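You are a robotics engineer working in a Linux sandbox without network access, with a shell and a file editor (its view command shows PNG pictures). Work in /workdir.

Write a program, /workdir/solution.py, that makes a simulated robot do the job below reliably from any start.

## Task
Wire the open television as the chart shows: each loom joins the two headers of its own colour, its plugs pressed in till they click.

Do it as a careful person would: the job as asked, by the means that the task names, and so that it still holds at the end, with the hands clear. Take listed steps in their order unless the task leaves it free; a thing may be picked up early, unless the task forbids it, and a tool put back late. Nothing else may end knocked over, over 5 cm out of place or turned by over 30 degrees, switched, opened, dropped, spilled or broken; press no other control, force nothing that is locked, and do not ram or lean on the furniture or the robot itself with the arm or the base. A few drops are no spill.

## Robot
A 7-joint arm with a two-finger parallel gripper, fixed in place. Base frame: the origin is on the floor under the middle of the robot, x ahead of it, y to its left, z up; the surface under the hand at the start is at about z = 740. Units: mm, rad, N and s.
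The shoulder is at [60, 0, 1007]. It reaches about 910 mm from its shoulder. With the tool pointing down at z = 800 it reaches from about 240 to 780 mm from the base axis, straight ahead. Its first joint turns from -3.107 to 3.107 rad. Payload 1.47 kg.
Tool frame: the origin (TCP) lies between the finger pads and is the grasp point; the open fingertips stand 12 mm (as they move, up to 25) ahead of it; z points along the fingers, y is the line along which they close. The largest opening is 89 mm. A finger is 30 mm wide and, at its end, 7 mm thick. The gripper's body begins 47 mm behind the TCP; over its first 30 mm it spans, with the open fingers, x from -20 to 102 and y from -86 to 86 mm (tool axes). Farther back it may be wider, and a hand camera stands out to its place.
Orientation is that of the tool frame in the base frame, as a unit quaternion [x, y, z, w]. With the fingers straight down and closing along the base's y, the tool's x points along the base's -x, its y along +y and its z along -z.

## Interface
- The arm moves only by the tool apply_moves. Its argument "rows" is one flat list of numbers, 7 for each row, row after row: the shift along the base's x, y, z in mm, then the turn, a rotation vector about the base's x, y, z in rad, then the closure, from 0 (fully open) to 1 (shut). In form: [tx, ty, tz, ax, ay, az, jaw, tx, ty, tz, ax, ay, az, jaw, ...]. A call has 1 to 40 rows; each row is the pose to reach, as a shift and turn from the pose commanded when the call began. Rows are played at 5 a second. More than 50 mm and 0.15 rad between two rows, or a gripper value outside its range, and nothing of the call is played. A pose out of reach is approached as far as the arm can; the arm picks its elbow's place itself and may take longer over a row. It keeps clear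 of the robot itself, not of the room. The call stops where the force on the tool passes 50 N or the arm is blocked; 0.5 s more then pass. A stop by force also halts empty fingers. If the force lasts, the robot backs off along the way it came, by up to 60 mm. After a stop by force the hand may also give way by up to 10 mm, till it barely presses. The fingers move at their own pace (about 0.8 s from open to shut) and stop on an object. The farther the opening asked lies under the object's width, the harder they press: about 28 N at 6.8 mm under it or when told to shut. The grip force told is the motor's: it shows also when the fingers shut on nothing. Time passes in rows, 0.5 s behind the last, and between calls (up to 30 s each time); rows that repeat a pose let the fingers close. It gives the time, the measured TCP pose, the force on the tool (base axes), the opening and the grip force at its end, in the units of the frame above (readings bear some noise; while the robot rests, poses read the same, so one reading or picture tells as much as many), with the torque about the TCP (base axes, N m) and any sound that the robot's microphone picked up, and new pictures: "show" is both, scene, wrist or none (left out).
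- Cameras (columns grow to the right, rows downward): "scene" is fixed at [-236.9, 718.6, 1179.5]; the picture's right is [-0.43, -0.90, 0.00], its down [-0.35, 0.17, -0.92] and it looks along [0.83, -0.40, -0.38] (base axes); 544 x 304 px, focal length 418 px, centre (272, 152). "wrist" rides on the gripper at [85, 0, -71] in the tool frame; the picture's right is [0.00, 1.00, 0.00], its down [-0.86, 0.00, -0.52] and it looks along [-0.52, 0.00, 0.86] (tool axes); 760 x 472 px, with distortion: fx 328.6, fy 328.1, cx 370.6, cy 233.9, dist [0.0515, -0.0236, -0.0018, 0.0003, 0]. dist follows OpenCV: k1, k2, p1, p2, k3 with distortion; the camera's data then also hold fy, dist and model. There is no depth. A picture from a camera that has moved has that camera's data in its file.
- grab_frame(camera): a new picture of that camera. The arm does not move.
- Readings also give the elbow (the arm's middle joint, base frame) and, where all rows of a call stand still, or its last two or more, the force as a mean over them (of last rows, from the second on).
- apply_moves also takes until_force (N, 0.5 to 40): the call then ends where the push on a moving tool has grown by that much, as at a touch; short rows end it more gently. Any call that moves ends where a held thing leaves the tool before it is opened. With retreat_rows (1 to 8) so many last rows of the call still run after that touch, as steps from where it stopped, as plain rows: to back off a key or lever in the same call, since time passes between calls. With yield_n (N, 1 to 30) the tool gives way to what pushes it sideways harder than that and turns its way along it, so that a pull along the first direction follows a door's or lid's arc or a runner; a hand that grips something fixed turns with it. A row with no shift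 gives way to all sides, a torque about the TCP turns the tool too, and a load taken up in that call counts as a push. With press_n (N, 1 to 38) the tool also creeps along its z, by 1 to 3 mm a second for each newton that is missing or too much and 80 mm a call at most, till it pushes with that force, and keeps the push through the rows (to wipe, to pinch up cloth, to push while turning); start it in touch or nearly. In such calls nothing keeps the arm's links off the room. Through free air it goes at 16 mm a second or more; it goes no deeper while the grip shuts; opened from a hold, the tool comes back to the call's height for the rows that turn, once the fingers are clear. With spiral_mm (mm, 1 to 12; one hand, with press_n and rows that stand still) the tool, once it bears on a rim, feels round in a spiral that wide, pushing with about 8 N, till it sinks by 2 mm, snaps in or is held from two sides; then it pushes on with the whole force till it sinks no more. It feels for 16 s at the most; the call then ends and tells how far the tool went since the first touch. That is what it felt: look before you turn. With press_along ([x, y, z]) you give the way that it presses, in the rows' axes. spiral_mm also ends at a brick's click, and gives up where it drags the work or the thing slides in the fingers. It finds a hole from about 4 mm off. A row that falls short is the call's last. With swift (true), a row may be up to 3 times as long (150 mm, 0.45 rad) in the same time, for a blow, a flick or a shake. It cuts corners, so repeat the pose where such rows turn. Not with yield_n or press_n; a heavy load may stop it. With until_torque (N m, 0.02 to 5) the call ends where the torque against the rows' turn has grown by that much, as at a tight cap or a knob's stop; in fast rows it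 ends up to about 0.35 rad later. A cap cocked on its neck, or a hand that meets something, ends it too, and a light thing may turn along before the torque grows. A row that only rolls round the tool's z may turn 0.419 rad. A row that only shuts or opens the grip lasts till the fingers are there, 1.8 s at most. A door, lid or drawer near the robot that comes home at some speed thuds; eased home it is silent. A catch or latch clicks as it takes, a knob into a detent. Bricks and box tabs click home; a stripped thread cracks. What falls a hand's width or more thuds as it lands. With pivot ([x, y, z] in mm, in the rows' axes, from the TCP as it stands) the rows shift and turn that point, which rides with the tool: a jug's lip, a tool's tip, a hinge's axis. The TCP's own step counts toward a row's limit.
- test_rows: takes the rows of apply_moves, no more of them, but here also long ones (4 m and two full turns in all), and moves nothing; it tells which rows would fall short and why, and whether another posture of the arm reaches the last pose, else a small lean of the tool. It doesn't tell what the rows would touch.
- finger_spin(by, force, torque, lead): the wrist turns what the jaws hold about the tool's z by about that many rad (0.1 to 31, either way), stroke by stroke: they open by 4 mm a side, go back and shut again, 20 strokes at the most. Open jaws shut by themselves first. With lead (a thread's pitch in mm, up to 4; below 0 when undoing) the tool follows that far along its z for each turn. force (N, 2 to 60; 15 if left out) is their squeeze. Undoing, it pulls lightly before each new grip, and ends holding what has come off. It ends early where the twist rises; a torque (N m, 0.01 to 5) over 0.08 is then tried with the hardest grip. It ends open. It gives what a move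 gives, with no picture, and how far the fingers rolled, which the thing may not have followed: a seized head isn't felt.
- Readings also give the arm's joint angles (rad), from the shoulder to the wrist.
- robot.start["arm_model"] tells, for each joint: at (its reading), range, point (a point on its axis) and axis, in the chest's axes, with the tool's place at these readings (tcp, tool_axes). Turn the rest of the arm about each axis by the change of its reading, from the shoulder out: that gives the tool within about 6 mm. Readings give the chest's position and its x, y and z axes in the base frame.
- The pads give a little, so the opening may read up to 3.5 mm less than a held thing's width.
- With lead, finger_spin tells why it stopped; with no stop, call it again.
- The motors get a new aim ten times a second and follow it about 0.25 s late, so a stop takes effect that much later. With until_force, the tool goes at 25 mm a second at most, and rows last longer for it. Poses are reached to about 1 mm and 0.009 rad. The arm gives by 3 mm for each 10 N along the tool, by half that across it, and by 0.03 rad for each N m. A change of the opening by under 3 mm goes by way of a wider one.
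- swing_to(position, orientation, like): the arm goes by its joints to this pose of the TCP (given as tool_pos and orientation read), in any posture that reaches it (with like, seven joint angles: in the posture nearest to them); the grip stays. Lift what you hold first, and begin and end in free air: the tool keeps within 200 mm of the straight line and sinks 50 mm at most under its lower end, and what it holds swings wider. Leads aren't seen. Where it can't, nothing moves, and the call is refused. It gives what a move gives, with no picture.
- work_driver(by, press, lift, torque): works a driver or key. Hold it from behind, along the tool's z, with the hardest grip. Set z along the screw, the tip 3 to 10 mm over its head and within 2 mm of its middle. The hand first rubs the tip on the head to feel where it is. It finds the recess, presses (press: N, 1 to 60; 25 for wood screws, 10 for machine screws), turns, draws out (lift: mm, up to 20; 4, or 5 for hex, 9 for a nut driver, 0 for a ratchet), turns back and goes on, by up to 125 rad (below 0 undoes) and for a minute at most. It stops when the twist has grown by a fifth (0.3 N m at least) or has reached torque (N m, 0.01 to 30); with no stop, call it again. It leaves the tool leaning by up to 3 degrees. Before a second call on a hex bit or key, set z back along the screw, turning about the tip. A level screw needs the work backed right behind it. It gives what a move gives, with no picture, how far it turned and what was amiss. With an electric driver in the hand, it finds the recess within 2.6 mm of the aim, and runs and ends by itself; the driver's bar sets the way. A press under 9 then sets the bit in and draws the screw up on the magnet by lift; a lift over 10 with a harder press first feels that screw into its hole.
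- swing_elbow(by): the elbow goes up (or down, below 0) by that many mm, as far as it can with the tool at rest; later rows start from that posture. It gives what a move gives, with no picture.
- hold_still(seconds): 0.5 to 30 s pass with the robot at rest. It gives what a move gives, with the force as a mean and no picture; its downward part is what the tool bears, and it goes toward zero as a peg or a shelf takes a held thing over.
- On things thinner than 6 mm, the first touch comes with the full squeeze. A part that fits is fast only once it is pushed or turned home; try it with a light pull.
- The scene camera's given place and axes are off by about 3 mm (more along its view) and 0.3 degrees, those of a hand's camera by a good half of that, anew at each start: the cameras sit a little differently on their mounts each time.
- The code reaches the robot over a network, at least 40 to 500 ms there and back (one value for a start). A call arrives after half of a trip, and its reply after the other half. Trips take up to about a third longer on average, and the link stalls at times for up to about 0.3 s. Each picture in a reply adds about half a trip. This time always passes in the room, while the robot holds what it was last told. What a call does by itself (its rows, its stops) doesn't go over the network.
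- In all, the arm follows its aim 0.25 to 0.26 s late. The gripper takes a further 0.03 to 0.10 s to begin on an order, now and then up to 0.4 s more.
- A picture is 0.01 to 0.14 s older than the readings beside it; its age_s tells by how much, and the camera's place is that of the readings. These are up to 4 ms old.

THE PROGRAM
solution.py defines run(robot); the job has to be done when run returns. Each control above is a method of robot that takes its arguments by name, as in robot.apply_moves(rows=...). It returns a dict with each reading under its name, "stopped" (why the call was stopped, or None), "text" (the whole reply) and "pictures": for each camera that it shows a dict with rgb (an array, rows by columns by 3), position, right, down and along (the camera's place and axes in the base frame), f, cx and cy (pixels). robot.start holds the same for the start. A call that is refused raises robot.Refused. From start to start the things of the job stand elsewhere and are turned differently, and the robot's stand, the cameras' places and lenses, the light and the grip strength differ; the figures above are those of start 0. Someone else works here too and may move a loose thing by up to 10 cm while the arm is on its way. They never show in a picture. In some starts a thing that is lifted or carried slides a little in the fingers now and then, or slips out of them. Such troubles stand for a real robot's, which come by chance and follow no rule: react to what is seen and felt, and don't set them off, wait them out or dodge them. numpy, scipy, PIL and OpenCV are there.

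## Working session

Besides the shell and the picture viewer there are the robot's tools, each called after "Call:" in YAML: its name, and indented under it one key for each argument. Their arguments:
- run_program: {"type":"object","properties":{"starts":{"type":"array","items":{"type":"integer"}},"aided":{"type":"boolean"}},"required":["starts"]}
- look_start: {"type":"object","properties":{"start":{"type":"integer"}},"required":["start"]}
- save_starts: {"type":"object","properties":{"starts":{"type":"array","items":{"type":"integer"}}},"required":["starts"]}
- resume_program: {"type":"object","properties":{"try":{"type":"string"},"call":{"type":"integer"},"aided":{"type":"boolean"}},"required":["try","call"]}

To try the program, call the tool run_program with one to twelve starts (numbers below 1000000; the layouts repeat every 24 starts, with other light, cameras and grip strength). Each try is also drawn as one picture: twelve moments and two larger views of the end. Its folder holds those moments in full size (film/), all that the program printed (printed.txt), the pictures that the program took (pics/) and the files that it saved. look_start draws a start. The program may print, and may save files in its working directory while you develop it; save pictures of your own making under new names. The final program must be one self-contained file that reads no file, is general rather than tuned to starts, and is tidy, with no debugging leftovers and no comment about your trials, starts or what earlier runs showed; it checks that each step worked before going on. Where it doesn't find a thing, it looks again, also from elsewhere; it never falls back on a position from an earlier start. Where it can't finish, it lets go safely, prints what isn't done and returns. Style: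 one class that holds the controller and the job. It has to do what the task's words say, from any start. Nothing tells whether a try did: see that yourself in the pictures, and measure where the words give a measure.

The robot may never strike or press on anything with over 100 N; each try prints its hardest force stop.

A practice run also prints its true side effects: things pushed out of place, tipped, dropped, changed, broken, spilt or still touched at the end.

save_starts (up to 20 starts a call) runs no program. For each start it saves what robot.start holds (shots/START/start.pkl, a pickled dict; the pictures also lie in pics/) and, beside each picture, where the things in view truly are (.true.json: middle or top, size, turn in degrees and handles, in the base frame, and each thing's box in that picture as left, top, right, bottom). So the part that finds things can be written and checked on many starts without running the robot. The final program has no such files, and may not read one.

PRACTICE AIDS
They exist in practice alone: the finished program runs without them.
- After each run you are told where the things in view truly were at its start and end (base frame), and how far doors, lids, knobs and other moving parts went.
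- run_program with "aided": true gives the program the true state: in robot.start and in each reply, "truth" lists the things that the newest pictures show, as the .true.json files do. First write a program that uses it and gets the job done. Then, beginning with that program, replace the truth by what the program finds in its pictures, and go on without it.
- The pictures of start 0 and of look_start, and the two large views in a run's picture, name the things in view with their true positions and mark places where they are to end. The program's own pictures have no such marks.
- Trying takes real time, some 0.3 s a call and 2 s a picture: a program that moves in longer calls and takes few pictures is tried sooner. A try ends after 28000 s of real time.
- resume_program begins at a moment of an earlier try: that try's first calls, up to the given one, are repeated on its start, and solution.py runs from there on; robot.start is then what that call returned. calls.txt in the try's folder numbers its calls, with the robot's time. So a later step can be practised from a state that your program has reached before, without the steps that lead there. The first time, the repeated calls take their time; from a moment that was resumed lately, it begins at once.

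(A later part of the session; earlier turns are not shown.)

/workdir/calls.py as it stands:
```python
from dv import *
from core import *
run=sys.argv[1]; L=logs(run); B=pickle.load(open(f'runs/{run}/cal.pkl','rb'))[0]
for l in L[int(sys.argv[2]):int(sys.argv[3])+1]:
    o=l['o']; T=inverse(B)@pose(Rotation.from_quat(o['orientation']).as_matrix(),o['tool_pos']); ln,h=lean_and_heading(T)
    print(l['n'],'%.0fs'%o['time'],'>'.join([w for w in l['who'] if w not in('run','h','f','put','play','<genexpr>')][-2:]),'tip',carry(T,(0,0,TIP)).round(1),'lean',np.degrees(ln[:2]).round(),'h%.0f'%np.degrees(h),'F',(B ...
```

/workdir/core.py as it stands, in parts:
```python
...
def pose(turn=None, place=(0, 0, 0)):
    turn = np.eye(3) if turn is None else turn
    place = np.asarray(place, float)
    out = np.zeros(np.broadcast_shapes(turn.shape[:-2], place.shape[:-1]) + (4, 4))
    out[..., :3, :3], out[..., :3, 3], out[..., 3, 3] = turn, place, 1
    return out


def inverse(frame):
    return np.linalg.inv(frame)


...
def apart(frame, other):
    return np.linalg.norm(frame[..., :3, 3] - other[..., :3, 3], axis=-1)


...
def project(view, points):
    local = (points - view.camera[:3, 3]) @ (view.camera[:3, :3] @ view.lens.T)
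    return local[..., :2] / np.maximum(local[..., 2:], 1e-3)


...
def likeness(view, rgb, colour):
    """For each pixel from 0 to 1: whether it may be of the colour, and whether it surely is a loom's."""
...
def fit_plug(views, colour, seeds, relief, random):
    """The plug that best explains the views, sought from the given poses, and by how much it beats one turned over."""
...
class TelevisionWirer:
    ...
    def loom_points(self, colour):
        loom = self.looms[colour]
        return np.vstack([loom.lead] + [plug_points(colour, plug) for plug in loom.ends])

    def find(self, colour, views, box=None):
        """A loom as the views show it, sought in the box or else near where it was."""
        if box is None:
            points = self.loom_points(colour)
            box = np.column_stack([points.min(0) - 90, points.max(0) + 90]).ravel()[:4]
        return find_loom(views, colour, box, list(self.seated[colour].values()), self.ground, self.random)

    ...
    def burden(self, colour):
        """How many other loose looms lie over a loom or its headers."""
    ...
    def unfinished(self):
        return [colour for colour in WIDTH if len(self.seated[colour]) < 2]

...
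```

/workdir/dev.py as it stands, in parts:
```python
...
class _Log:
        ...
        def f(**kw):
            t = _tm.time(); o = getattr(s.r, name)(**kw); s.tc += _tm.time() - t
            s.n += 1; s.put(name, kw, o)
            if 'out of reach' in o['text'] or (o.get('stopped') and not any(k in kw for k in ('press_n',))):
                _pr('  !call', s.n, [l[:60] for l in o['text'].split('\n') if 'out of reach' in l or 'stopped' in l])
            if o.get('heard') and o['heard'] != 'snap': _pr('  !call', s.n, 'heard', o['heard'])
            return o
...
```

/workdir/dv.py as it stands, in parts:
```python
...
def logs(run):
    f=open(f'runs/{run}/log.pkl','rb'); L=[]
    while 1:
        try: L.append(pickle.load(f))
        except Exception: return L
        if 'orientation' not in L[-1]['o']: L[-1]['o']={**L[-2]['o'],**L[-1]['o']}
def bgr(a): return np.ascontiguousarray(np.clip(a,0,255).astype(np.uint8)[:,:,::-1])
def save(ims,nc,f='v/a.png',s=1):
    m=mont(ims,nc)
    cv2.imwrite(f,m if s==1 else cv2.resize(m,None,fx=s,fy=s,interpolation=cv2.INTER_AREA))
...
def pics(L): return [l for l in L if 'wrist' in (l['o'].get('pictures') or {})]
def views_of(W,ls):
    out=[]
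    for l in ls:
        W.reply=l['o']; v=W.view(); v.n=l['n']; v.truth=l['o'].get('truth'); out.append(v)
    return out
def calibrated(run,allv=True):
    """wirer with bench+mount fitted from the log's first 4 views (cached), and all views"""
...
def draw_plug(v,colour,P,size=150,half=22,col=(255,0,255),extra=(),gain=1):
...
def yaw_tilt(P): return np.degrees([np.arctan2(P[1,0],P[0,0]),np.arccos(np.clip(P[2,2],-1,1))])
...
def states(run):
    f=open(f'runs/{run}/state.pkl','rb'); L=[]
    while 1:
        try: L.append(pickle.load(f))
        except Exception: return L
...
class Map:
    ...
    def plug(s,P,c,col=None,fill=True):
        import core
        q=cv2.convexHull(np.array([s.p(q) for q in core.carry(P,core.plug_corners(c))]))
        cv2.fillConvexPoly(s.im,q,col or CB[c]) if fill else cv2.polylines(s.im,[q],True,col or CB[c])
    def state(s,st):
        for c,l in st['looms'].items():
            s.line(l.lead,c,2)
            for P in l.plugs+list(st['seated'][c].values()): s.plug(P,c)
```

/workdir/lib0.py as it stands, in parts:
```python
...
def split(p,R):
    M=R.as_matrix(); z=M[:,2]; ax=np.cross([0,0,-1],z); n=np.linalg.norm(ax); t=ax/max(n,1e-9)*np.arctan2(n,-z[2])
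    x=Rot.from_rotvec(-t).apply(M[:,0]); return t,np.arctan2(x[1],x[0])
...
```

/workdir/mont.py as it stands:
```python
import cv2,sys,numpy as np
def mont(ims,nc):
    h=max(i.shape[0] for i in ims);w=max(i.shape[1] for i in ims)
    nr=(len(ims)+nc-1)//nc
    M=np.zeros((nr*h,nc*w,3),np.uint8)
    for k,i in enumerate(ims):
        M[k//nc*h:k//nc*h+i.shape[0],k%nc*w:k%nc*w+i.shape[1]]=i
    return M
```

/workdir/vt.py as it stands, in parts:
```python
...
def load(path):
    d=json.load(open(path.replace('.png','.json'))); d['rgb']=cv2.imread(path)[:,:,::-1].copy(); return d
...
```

View /workdir/v/a.png

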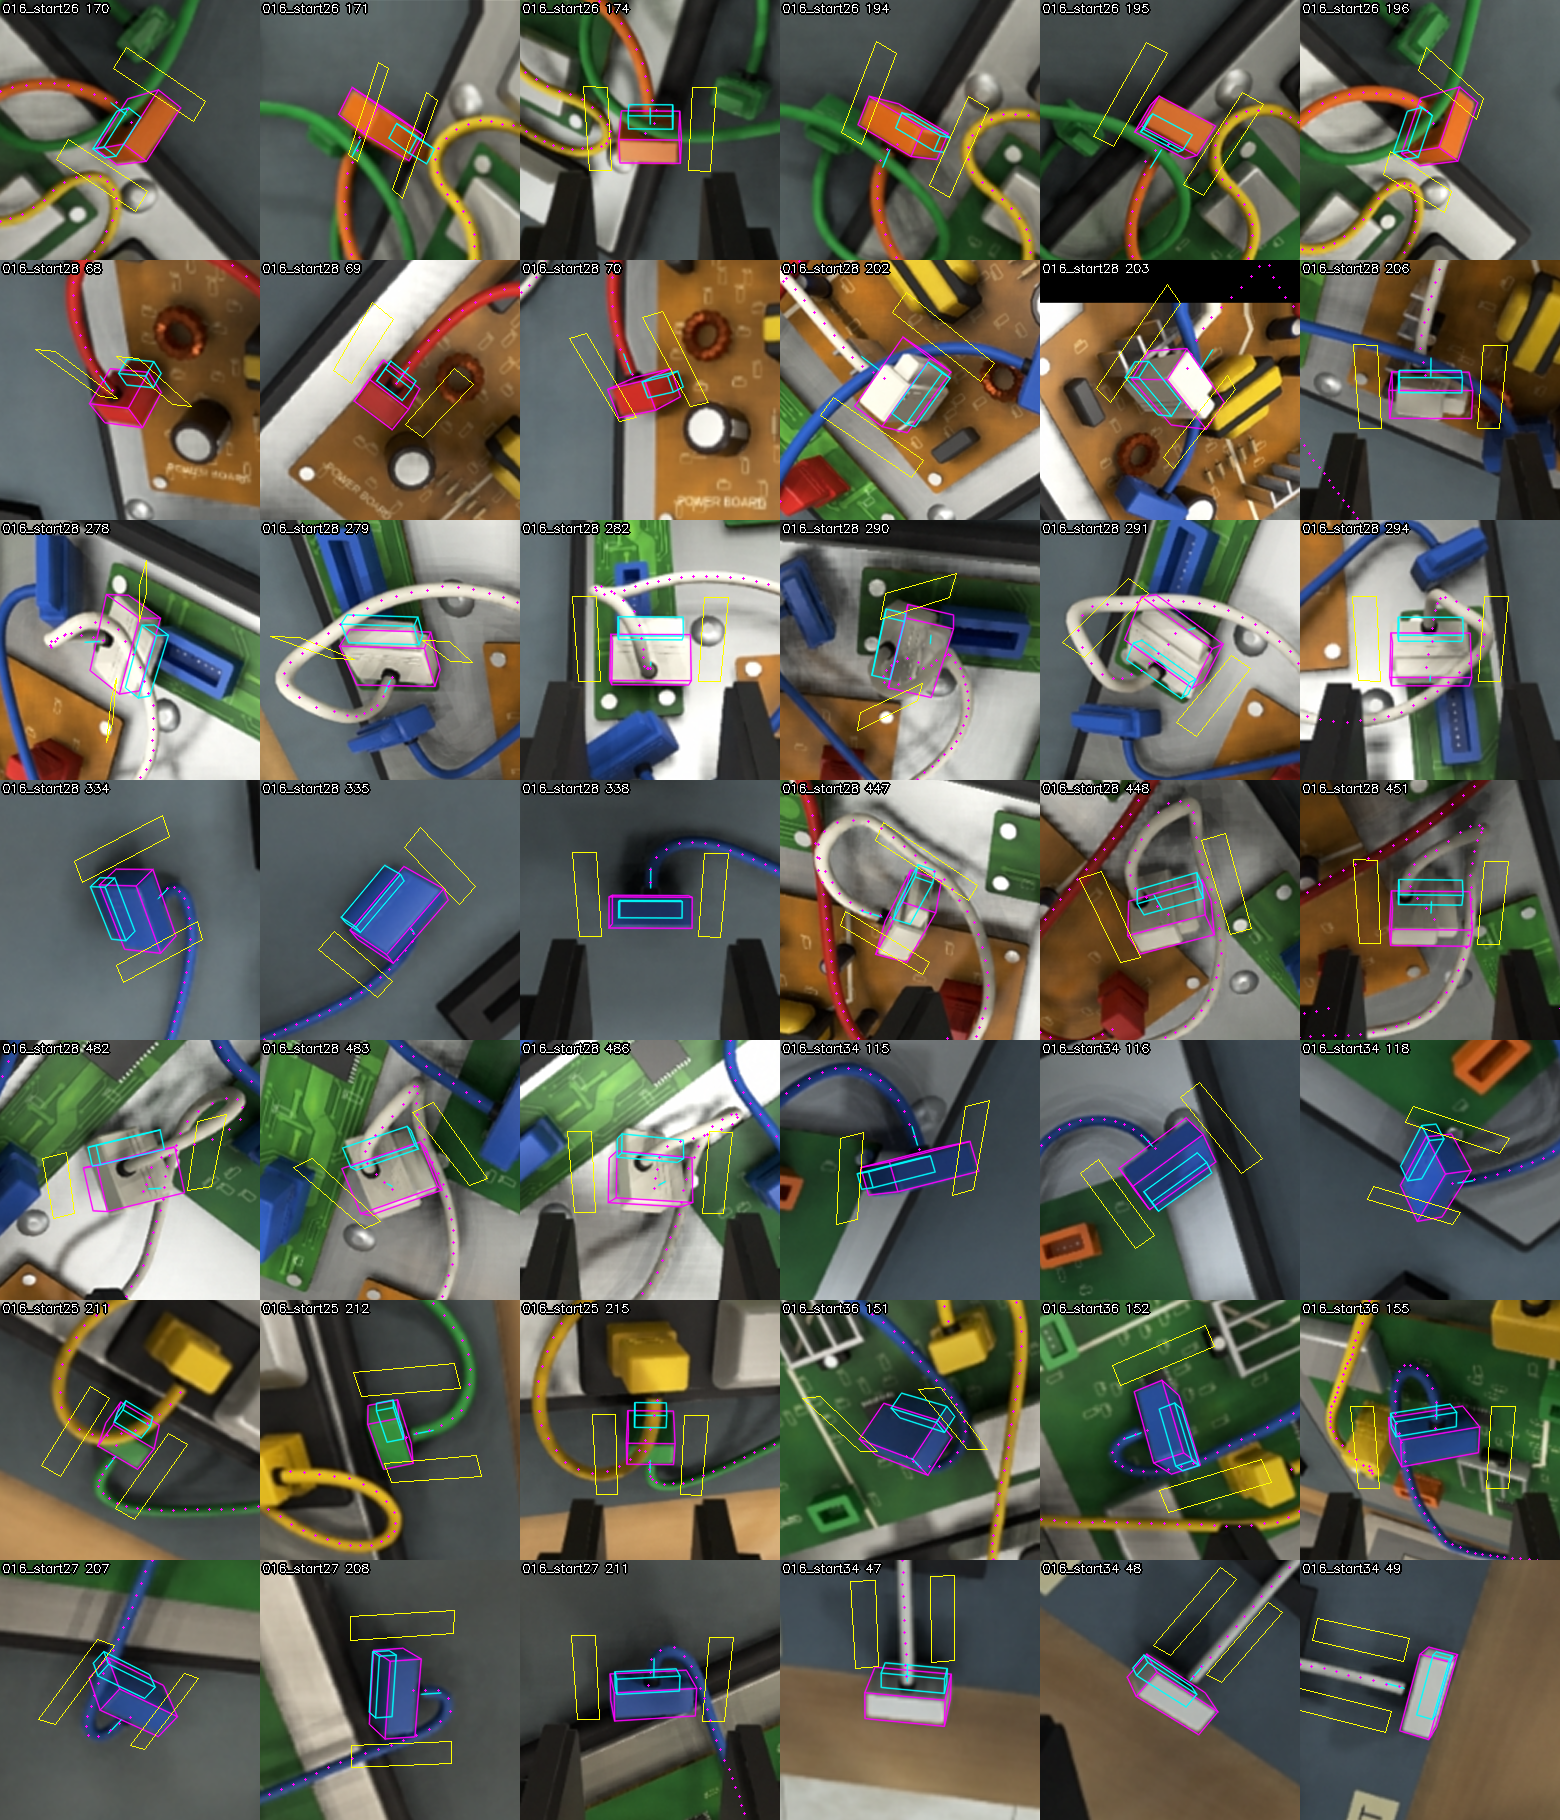

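```bash
cd /workdir && cat > pz.py <<'E'
# presses: pz.py runs... -> for each press call the plug offset at its end
from dv import *
from core import *
import re
for run in sys.argv[1:]:
    run=os.path.basename(run); L=logs(run); B=pickle.load(open(f'runs/{run}/cal.pkl','rb'))[0]; S=[s for s in states(run) if s['tag']=='plan']; out=[]
    for a,l in zip(L,L[1:]):
        if 'spiral_mm' not in l['kw']: continue
        p=[s for s in S if s['n']<l['n']][-1]['plan']; o=l['o']; g=inverse(p.grip)
        T=inverse(B)@pose(Rotation.from_quat(o['orientation']).as_matrix(),o['tool_pos']); d=(inverse(p.goal)@T@g)[:3,3]
        pit=np.degrees(np.arctan2(p.grip[1,2],-p.grip[2,2])); ok='snap' in str(o.get('heard'))
        if not ok or abs(pit)>20 or abs(d).max()>2.2: out.append('%d%s p%.0f (%.1f %.1f %.1f) %.0fs%s'%(l['n'],p.colour[0],pit,*d,o['time']-a['o']['time'],'' if ok else ' FAIL F%s'%(p.goal[:3,:3].T@B[:3,:3].T@o['wrist_force']).round()))
    print(run,' | '.join(out))
E
python pz.py runs/016_*; python calls.py 016_start34 120 135 | cut -c1-150;  python calls.py 016_start28 346 352 | cut -c1-150
```

```text
016_start25 43r p30 (0.9 1.0 0.4) 3s | 79y p0 (-0.3 -0.9 -2.2) 4s
016_start26 208o p0 (1.7 -4.2 6.6) 18s FAIL F[-6.  3.  6.] | 213o p0 (6.9 3.6 2.0) 8s FAIL F[ 0. -2.  2.]
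016_start27 59r p-45 (-0.6 -0.4 0.2) 4s | 262w p22 (0.2 -0.0 1.8) 4s
016_start28 141g p7 (0.1 2.5 0.9) 3s | 214w p7 (1.5 -3.5 9.3) 18s FAIL F[2. 7. 5.] | 347b p30 (-8.7 5.3 -0.7) 17s FAIL F[-1. -0.  7.] | 351b p30 (-8.7 6.2 -0.7) 14s FAIL F[0. 0. 0.] | 376b p7 (-0.6 -3.0 -1.4) 5s | 393b p30 (-0.5 -2.9 1.9) 7s | 460w p-22 (5.0 1.2 8.8) 17s FAIL F[ 1. -2.  5.] | 493w p-45 (-2.4 1.1 6.4) 17s FAIL F[-5.  3. 10.] | 513w p-45 (-0.6 2.9 1.7) 7s
016_start30 212w p-22 (-0.5 0.0 -0.0) 3s | 300g p-38 (-0.5 -0.5 0.4) 3s
016_start31 522b p45 (-0.7 2.9 2.9) 16s FAIL F[1. 1. 0.] | 526b p45 (0.1 2.5 1.5) 8s FAIL F[1. 1. 0.]
016_start33 182b p-22 (0.0 0.1 -0.7) 4s
016_start34 92w p-22 (0.7 0.1 1.6) 4s | 129b p30 (0.5 0.9 2.3) 7s FAIL F[0. 0. 0.] | 133b p30 (0.6 0.4 2.2) 8s FAIL F[-0.  1. -0.] | 165b p22 (0.4 -1.2 1.3) 3s | 273g p-7 (-0.4 -2.1 2.3) 4s | 321o p30 (0.7 -0.0 0.6) 4s
016_start35 42r p-30 (0.2 0.4 1.0) 3s | 189b p-7 (0.7 0.7 2.6) 3s
016_start36 63r p-30 (0.2 -0.3 0.3) 8s | 177b p30 (1.5 -0.0 2.6) 4s | 213o p22 (0.8 0.9 1.3) 3s | 236g p22 (0.5 0.4 -0.5) 3s
120 355s take>travel tip [176.6  55.1 100.4] lean [-1. 10.] h110 F [ 1.5 -0.2  0.2] op 30.8 q7 -0.9   
121 357s take>move tip [178.2  55.4  71.6] lean [-1. 10.] h111 F [-0.7  0.1  0.5] op 30.8 q7 -1.0   
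122 357s confirm_plug>view tip [178.2  55.4  71.6] lean [-1. 10.] h111 F [-0.7  0.1  0.5] op 30.8 q7 -1.0   
123 359s take>move tip [173.3  54.3  52.7] lean [-4. 11.] h110 F [ 0.2 -0.9 -0.4] op 30.8 q7 -0.9   
124 361s take>move tip [171.2  55.1  31.7] lean [-4. 11.] h110 F [-0.1  0.1  0.2] op 30.8 q7 -0.9   
125 362s take>grip_to tip [171.4  55.1  31.8] lean [-4. 11.] h110 F [-0.4  1.4  0.5] op 24.5 q7 -0.9   
126 374s carry_through>move tip [-12.2  94.2  76.1] lean [30. -0.] h90 F [ 1.1 -0.6  0.7] op 24.0 q7 -0.7   
127 375s press_home>move tip [-11.8  93.1  60.6] lean [30.  0.] h90 F [ 0.4  0.2 -0.5] op 24.0 q7 -0.7   
128 377s press_home>move tip [-12.6  92.   44.2] lean [30.  0.] h90 F [ 0.7 -0.8  0. ] op 24.0 q7 -0.8   
129 384s handle>press_home tip [-11.5  94.4  39.8] lean [30.  0.] h90 F [0.4 0.1 0.1] op 24.0 q7 -0.8  stopped in row 5: it sank and  [1.8, 0.4, -4.1]
130 386s press_home>move tip [-11.9  93.2  76.1] lean [30. -0.] h90 F [ 0.   0.3 -0.3] op 24.0 q7 -0.7   
131 387s press_home>move tip [ 0.3 93.6 60.6] lean [30.  0.] h90 F [-0.3  0.7 -0.5] op 24.0 q7 -0.7   
132 390s press_home>move tip [-11.8  93.6  45.8] lean [30. -0.] h90 F [0.4 0.4 0.6] op 24.0 q7 -0.7   
133 398s handle>press_home tip [-11.4  93.9  39.6] lean [31.  1.] h90 F [-0.5  0.8 -0.4] op 24.0 q7 -0.8  stopped in row 5: it sank and  [0.3, -0.5, -
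134 400s press_home>move tip [-11.3  93.8  76.5] lean [30. -0.] h90 F [ 0.6 -0.6 -0.8] op 24.0 q7 -0.7   
135 410s carry_through>move tip [171.5  56.1  78.5] lean [27. 13.] h116 F [-0.1  0.1  0.4] op 24.0 q7 -1.5   
346 939s press_home>move tip [-12.3  96.7  47.4] lean [30.  0.] h90 F [ 0.4 -0.4  1. ] op 23.8 q7 -0.5   
347 956s handle>press_home tip [-20.5 101.4  38.2] lean [30. -3.] h86 F [-0.6 -0.3  6.6] op 23.8 q7 -0.3   [-3.9, 10.3, -6.0]
348 958s press_home>move tip [-10.4  93.5  72.2] lean [29. -0.] h90 F [-0.3  0.3  0.9] op 23.8 q7 -0.4   
349 959s press_home>move tip [-1.  96.2 62.3] lean [30. -0.] h90 F [-0.7  0.1 -0.2] op 23.8 q7 -0.5   
350 962s press_home>move tip [-11.7  96.3  45.6] lean [30.  0.] h90 F [ 0.3  0.3 -0.4] op 23.8 q7 -0.5   
351 976s handle>press_home tip [-20.7 102.4  38.1] lean [29. -2.] h90 F [0.1 0.3 0.5] op 23.8 q7 -0.4  stopped in row 5: the force on [-3.0, 11.1, -5.
352 977s press_home>move tip [-11.4  95.7  78.4] lean [30.  0.] h90 F [ 0.8  0.1 -0.1] op 23.8 q7 -0.4   
```

```bash
cd /workdir && tail -12 runs/016_start30/say.txt | cut -c1-160; grep -B1 -A3 " 197 \| 200 \| 201 \| 212 " runs/016_start30/say.txt | cut -c1-150; python - <<'E'
from dv import *
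from core import *
W,L,_=calibrated('016_start30',False); V=views_of(W,pics(L)[-3:]); S=states('016_start30')[-1]
ims=[bgr(v.rgb)[40:400,100:660] for v in V]
a=mont(ims,3)
b=mont([draw_plug(v,'white',S['seated']['white'][h],280,30) for h in (0,1) for v in V],6)
W,L,_=calibrated('016_start26',False); V=views_of(W,[l for l in pics(L) if l['n'] in (149,150,169,298)]); print([v.n for v in V])
c=mont([bgr(v.rgb)[40:400,100:660] for v in V[-3:]],3)
cv2.imwrite('v/a.png',np.vstack([a,b,c]))
print(logs('016_start34')[129]['o']['stopped'])
E
grep -E "search|study. orange|study orange|plan" runs/016_start26/say.txt | sed -n '1p;10,11p' | cut -c200-500;  grep -E "plan" runs/016_start26/say.txt | sed -n 9p
```

```text
 261  730s REST (-260 -50 17 y90 t110)
 273  764s study+ green sure 1.76 (-251 -46 12 y82 t87) (-218 28 14 y0 t90)
 273  764s SHIFT green (-251 -46 12 y82 t87) risk 5.1 at 28 lean 17
 279  776s REST (-320 -50 18 y90 t39)
 288  802s study green sure 1.82 (-341 46 15 y65 t61) (-327 -47 14 y131 t64)
 288  802s plan (-327 -47 14 y131 t64) -> (70 -52 37 y180 t0) cost 10.4 risk 6.0 pitch 38 shift 6 depth 1.0 open 9 lean 27 q7 1.0>-1.0 land (-9 11 30 y93 t0) 1.
 300  835s seated [0.5 0.5 0.4]
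 307  851s study green sure 1.60 (-5 -20 29 y108 t18)
 307  851s plan (-5 -20 29 y108 t18) -> (-78 -92 37 y180 t0) cost 0.9 risk 0.3 pitch 7 shift -0 depth 3.0 open 7 lean 10 q7 0.9>-0.1 
 317  876s seated [-0.1  1.   0.2]
 322  886s study green sure 1.71 
 325  895s seats [0.48 0.51 0.45 0.46 0.18 0.26 0.22 0.4  0.39 0.58 0.42 0.39]
 209  582s SWEEP 0 [18.  0.]
 212  591s seated [ 0.5 -0.  -0. ]
 217  601s study white sure 1.59 
 220  612s seats [0.54 0.49 0.43 0.52 0.23 0.25 0.12 0.3  0.41 0.36]
 220  612s search green sure 1.32 (-23 1 30 y-115 t165) (57 -169 13 y-122 t178)
[149, 150, 169, 298]
stopped in row 5: it sank and bears again, or is held from two sides; the commanded pose is now the measured one
| orange sure 1.34 (412 -81 16 y-79 t3) (333 68 16 y110 t2) | green sure 1.31 (422 54 17 y180 t2) (360 68 17 y178 t6) | red sure 1.68 (270 -47 17 y112 t0) (245 22 17 y174 t0)


 154  437s plan (333 68 17 y109 t2) -> (0 -92 37 y180 t0) cost 4.1 risk 0.3 pitch 7 shift 3 depth 3.0 open 7 lean 9 q7 0.6>-0.4 land (171 -17 30 y16 t0) 1.6 pull 0.15
```

View /workdir/v/a.png

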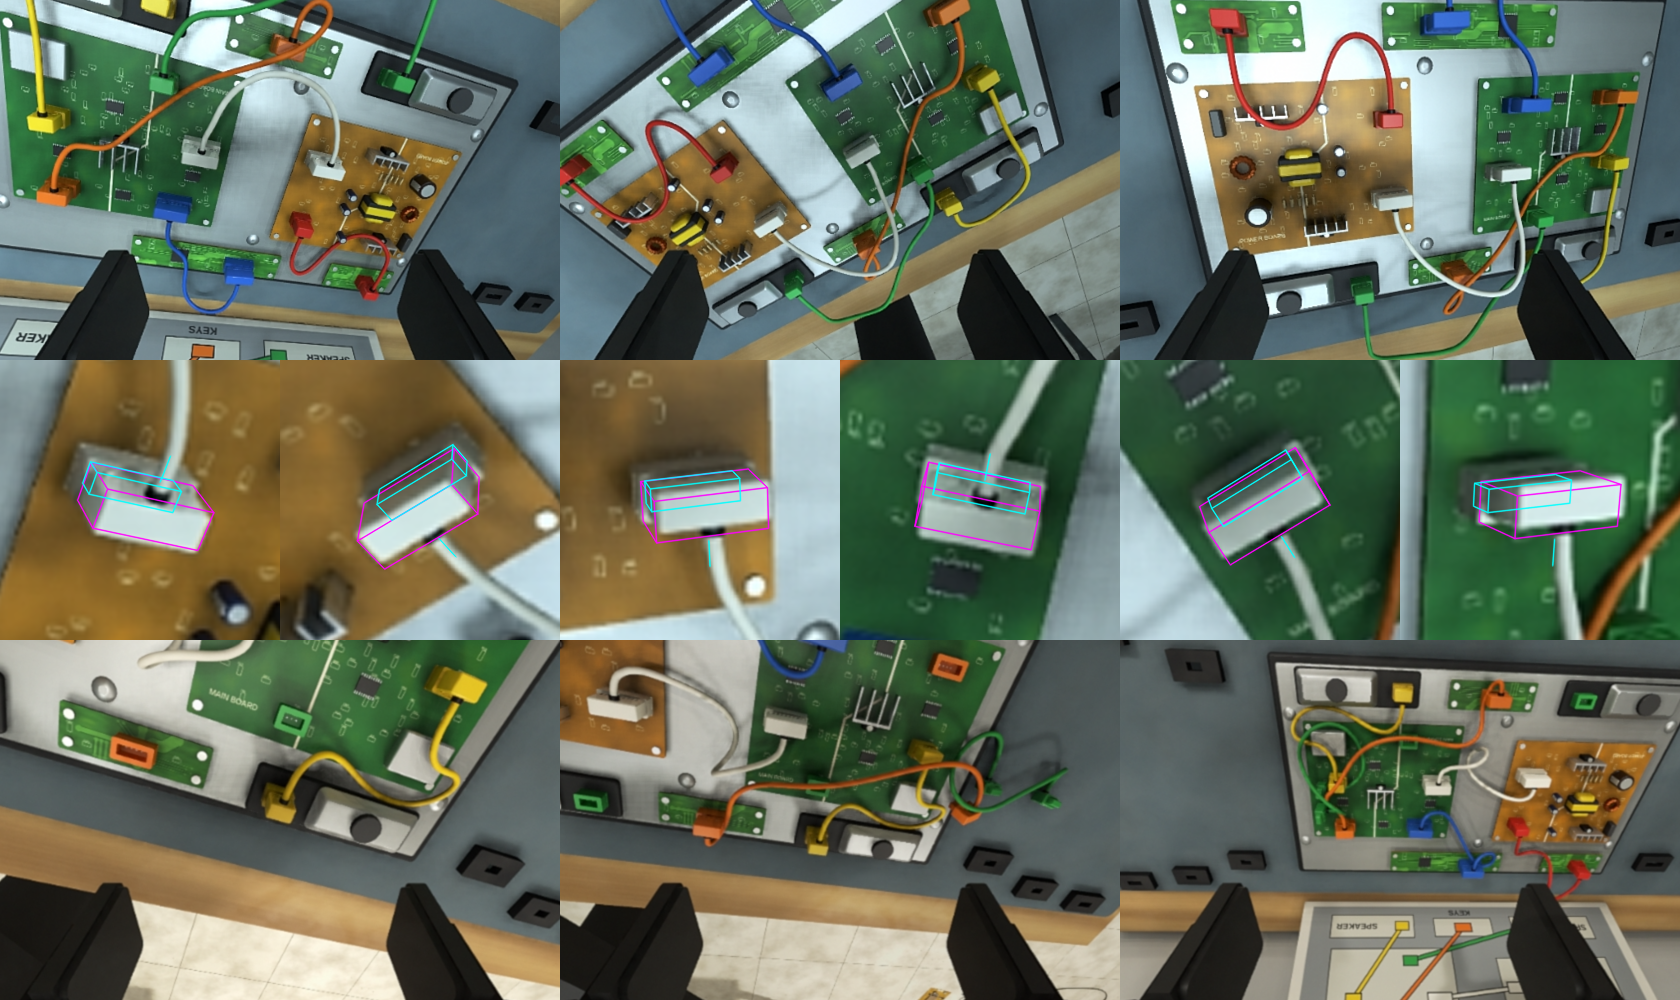

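```bash
cd /workdir && cat > /tmp/hk.py <<'E'
from dv import *
from core import *
ims=[]
for run,c in (('016_start26','orange'),('016_start28','white'),('016_start30','red'),):
    W,L,_=calibrated(run,False); S=states(run); print(run,[s['plan'].colour for s in S if s['tag']=='plan'][:12])
    st=[s for s in S if s['tag']=='plan' and s['plan'].colour==c][0]; W.looms,W.seated=st['looms'],st['seated']; print({k:int(W.burden(k)) for k in W.unfinished()})
    s0=[s for s in S if s['n']<st['n']][-1]; W.looms=s0['looms']; print({k:int(W.burden(k)) for k in W.unfinished()}); W.looms=st['looms']
    for v in views_of(W,[l for l in pics(L) if s0['n']<l['n']<=st['n']][:3]):
        P=project(v,W.loom_points(c)); ce=(P.min(0)+P.max(0))/2; s=420/(np.ptp(P,axis=0).max()+110)
        M=np.array([[s,0,210-s*ce[0]],[0,s,210-s*ce[1]]]); im=cv2.warpAffine(bgr(v.rgb),M,(420,420),flags=cv2.INTER_CUBIC)
        cv2.circle(im,tuple((project(v,st['plan'].plug[:3,3])*s+M[:,2]).astype(int).tolist()),28,(255,0,255)); ims.append(im)
    ce=W.loom_points(c).mean(0).round(); m=Map((ce[0]-140,ce[0]+140,ce[1]-140,ce[1]+140),1.5); m.state(st); ims.append(m.im[:420,:420])
save(ims,4)
E
python /tmp/hk.py
```

```text
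016_start26 ['red', 'red', 'white', 'white', 'blue', 'blue', 'yellow', 'yellow', 'orange', 'orange', 'orange', 'orange']
{'orange': 1, 'green': 1}
{'orange': 1, 'green': 1}
016_start28 ['yellow', 'yellow', 'red', 'red', 'red', 'red', 'green', 'green', 'orange', 'orange', 'white', 'white']
{'blue': 1, 'white': 1}
{'blue': 1, 'white': 1}
016_start30 ['yellow', 'yellow', 'red', 'red', 'orange', 'orange', 'orange', 'blue', 'blue', 'white', 'white', 'green']
{'blue': 1, 'white': 1, 'orange': 0, 'green': 1, 'red': 1}
{'blue': 1, 'white': 1, 'orange': 0, 'green': 1, 'red': 1}
```

View /workdir/v/a.png

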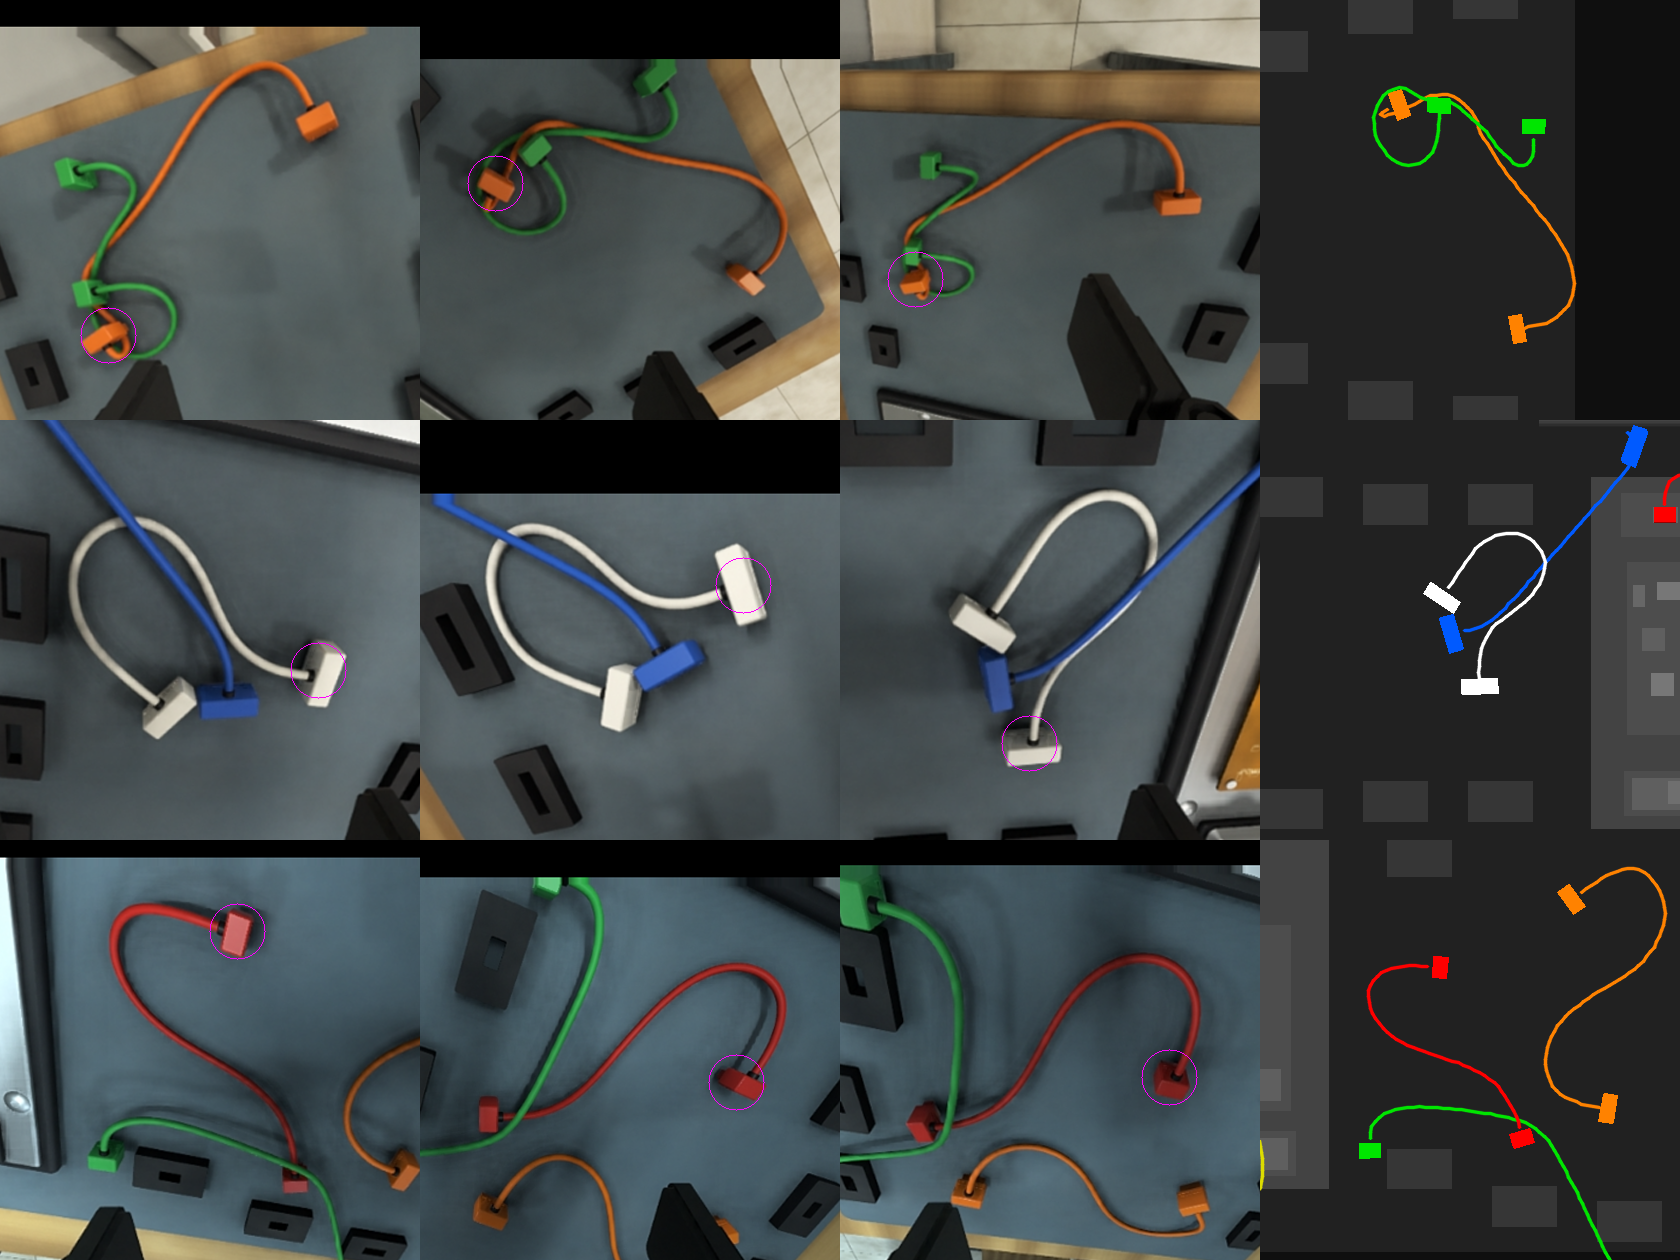

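```bash
cd /workdir
cat > solution.py <<'E'
import numpy as np
def run(robot):
    def show(tag, r):
        p=np.array(r['tool_pos'])
        print(tag, r['tool_pos'], r['wrist_force'], r['opening'], r.get('heard'), str(r['stopped'])[:40], [(t['name'],t['centre'],t['yaw'],t['tilt']) for t in r.get('truth') or [] if t['name']=='blue loom plug' and np.linalg.norm(p-t['centre'])<45])
    z=[0,0,0,0,0,0,1]
    show('before', robot.apply_moves(rows=z, show='wrist'))
    show('pressed', robot.apply_moves(rows=z*5, press_n=15, spiral_mm=4, press_along=[0,0,-1], show='wrist'))
    show('harder', robot.apply_moves(rows=z*8, press_n=22, press_along=[0,0,-1], show='wrist'))
E
```

```text
(no output)
```

Call:
resume_program:
  try: "runs/016_start34"
  call: 128
  aided: true

```text
start 34: the program ran to its end; ended at 387 s after 3 calls; force stops 0; side effects: loom blue b is still touched; loom blue is still touched; picture: runs/017_start34/film.png
truly, at the start (base frame, mm): white loom middle [271.0, 493.0, 760.0]; white loom plug middle [201.0, 422.0, 757.0], turned -43.0 degrees; white loom plug middle [324.0, 552.0, 757.0], turned -107.0 degrees; red loom middle [708.0, 136.0, 754.0]; blue loom middle [289.0, 619.0, 765.0]; blue loom plug middle [309.0, 569.0, 757.0], turned -72.0 degrees; blue loom plug middle [253.0, 672.0, 756.0], turned 134.0 degrees; green loom middle [658.0, -25.0, 752.0]; green loom plug middle [554.0, 0.0, 750.0], turned -116.0 degrees; green loom plug middle [681.0, 19.0, 757.0], turned -156.0 degrees; yellow loom middle [317.0, 615.0, 756.0]; yellow loom plug middle [250.0, 631.0, 761.0], turned 8.0 degrees; yellow loom plug middle [414.0, 588.0, 757.0], turned 58.0 degrees; orange loom middle [801.0, 14.0, 752.0];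 orange loom plug middle [777.0, -56.0, 757.0], turned 155.0 degrees; open television middle [536.0, 304.0, 763.0], turned -45.0 degrees
truly, at the end (base frame, mm): white loom middle [537.0, 301.0, 784.0]; white loom plug middle [484.0, 325.0, 777.0], turned -45.0 degrees; white loom plug middle [556.0, 268.0, 777.0], turned -46.0 degrees; red loom middle [527.0, 407.0, 776.0]; red loom plug middle [501.0, 468.0, 777.0], turned -47.0 degrees; red loom plug middle [523.0, 365.0, 777.0], turned 135.0 degrees; blue loom middle [594.0, 335.0, 783.0]; blue loom plug middle [600.0, 295.0, 777.0], turned 137.0 degrees; blue loom plug middle [592.0, 378.0, 778.0], turned -45.0 degrees; green loom middle [658.0, -25.0, 752.0]; green loom plug middle [554.0, 0.0, 750.0], turned -116.0 degrees; green loom plug middle [681.0, 19.0, 757.0], turned -156.0 degrees; yellow loom middle [317.0, 615.0, 756.0]; yellow loom plug middle [250.0, 631.0, 761.0], turned 8.0 degrees; yellow loom plug middle [414.0, 588.0, 757.0], turned 58.0 degrees; orange loom middle [801.0, 14.0, 752.0]
before [583.1, 369.7, 805.9] [0.4, -0.1, -0.5] 24.0 None None [('blue loom plug', [590.0, 377.0, 783.0], -45.0, 4)]
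pressed [584.8, 370.5, 801.6] [-0.1, 0.0, 0.4] 24.0 None stopped in row 5: it sank and bears agai [('blue loom plug', [592.0, 378.0, 779.0], -45.0, 1)]
harder [585.0, 370.3, 801.1] [-10.4, -6.8, 21.4] 24.0 snap None [('blue loom plug', [592.0, 378.0, 778.0], -45.0, 1)]
```

```bash
cd /workdir; cat > lk.py <<'E'
# lk.py run:n ... -> views of the study ending at n: crop, may, clue
from dv import *
from core import *
import copy
ims=[]
for a in sys.argv[1:]:
    run,n=a.split(':'); n=int(n); W,L,_=calibrated(run,False); S=states(run)
    st=[s for s in S if s['tag']=='study' and s['n']<=n][-1]; c=st['colour']; P=st['looms'][c].plugs[0]; n0=[s for s in S if s['n']<st['n']][-1]['n']
    V=views_of(W,[l for l in pics(L) if n0<l['n']<=st['n'] and 'study' in l['who']][-5:]); W.looms,W.seated=st['looms'],st['seated']
    lo=W.find(c,V); P=min(lo.plugs,key=lambda q:apart(q,P)) if lo and lo.plugs else P; f=fit_plug(V,c,P[None],W.ground,W.random); print(a,len(V),lo.sure,round(lo.score,2),P[:3,3].round(),yaw_tilt(P).round(),round(f.score,2),round(f.margin,2))
    V=(V*2)[:5]
    ims+=[draw_plug(v,c,P,180,24) for v in V]
    for v in V:
        w=copy.copy(v); m=v.likeness[c]; w.rgb=np.dstack([m[0],m[1],m[1]]).astype(np.float32); ims.append(draw_plug(w,c,P,180,24,col=None))
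save(ims,10)
E
python lk.py 016_start28:203 016_start28:291 016_start28:448 016_start28:483 016_start28:335 016_start28:279
```

```text
016_start28:203 5 True 1.2 [-139.   32.   49.] [-71.  16.] 0.53 0.01
016_start28:291 5 True 1.66 [-32.  86.  33.] [-95. 104.] 1.03 0.01
016_start28:448 5 True 1.28 [-69.  68.  35.] [68. 17.] 0.64 0.01
016_start28:483 5 True 1.47 [17. 60. 31.] [-131.   79.] 0.92 0.02
016_start28:335 3 True 1.83 [-305.   42.   16.] [ 8. 34.] 1.22 0.05
016_start28:279 5 True 1.66 [-32.  88.  33.] [-93. 102.] 1.04 0.01
```

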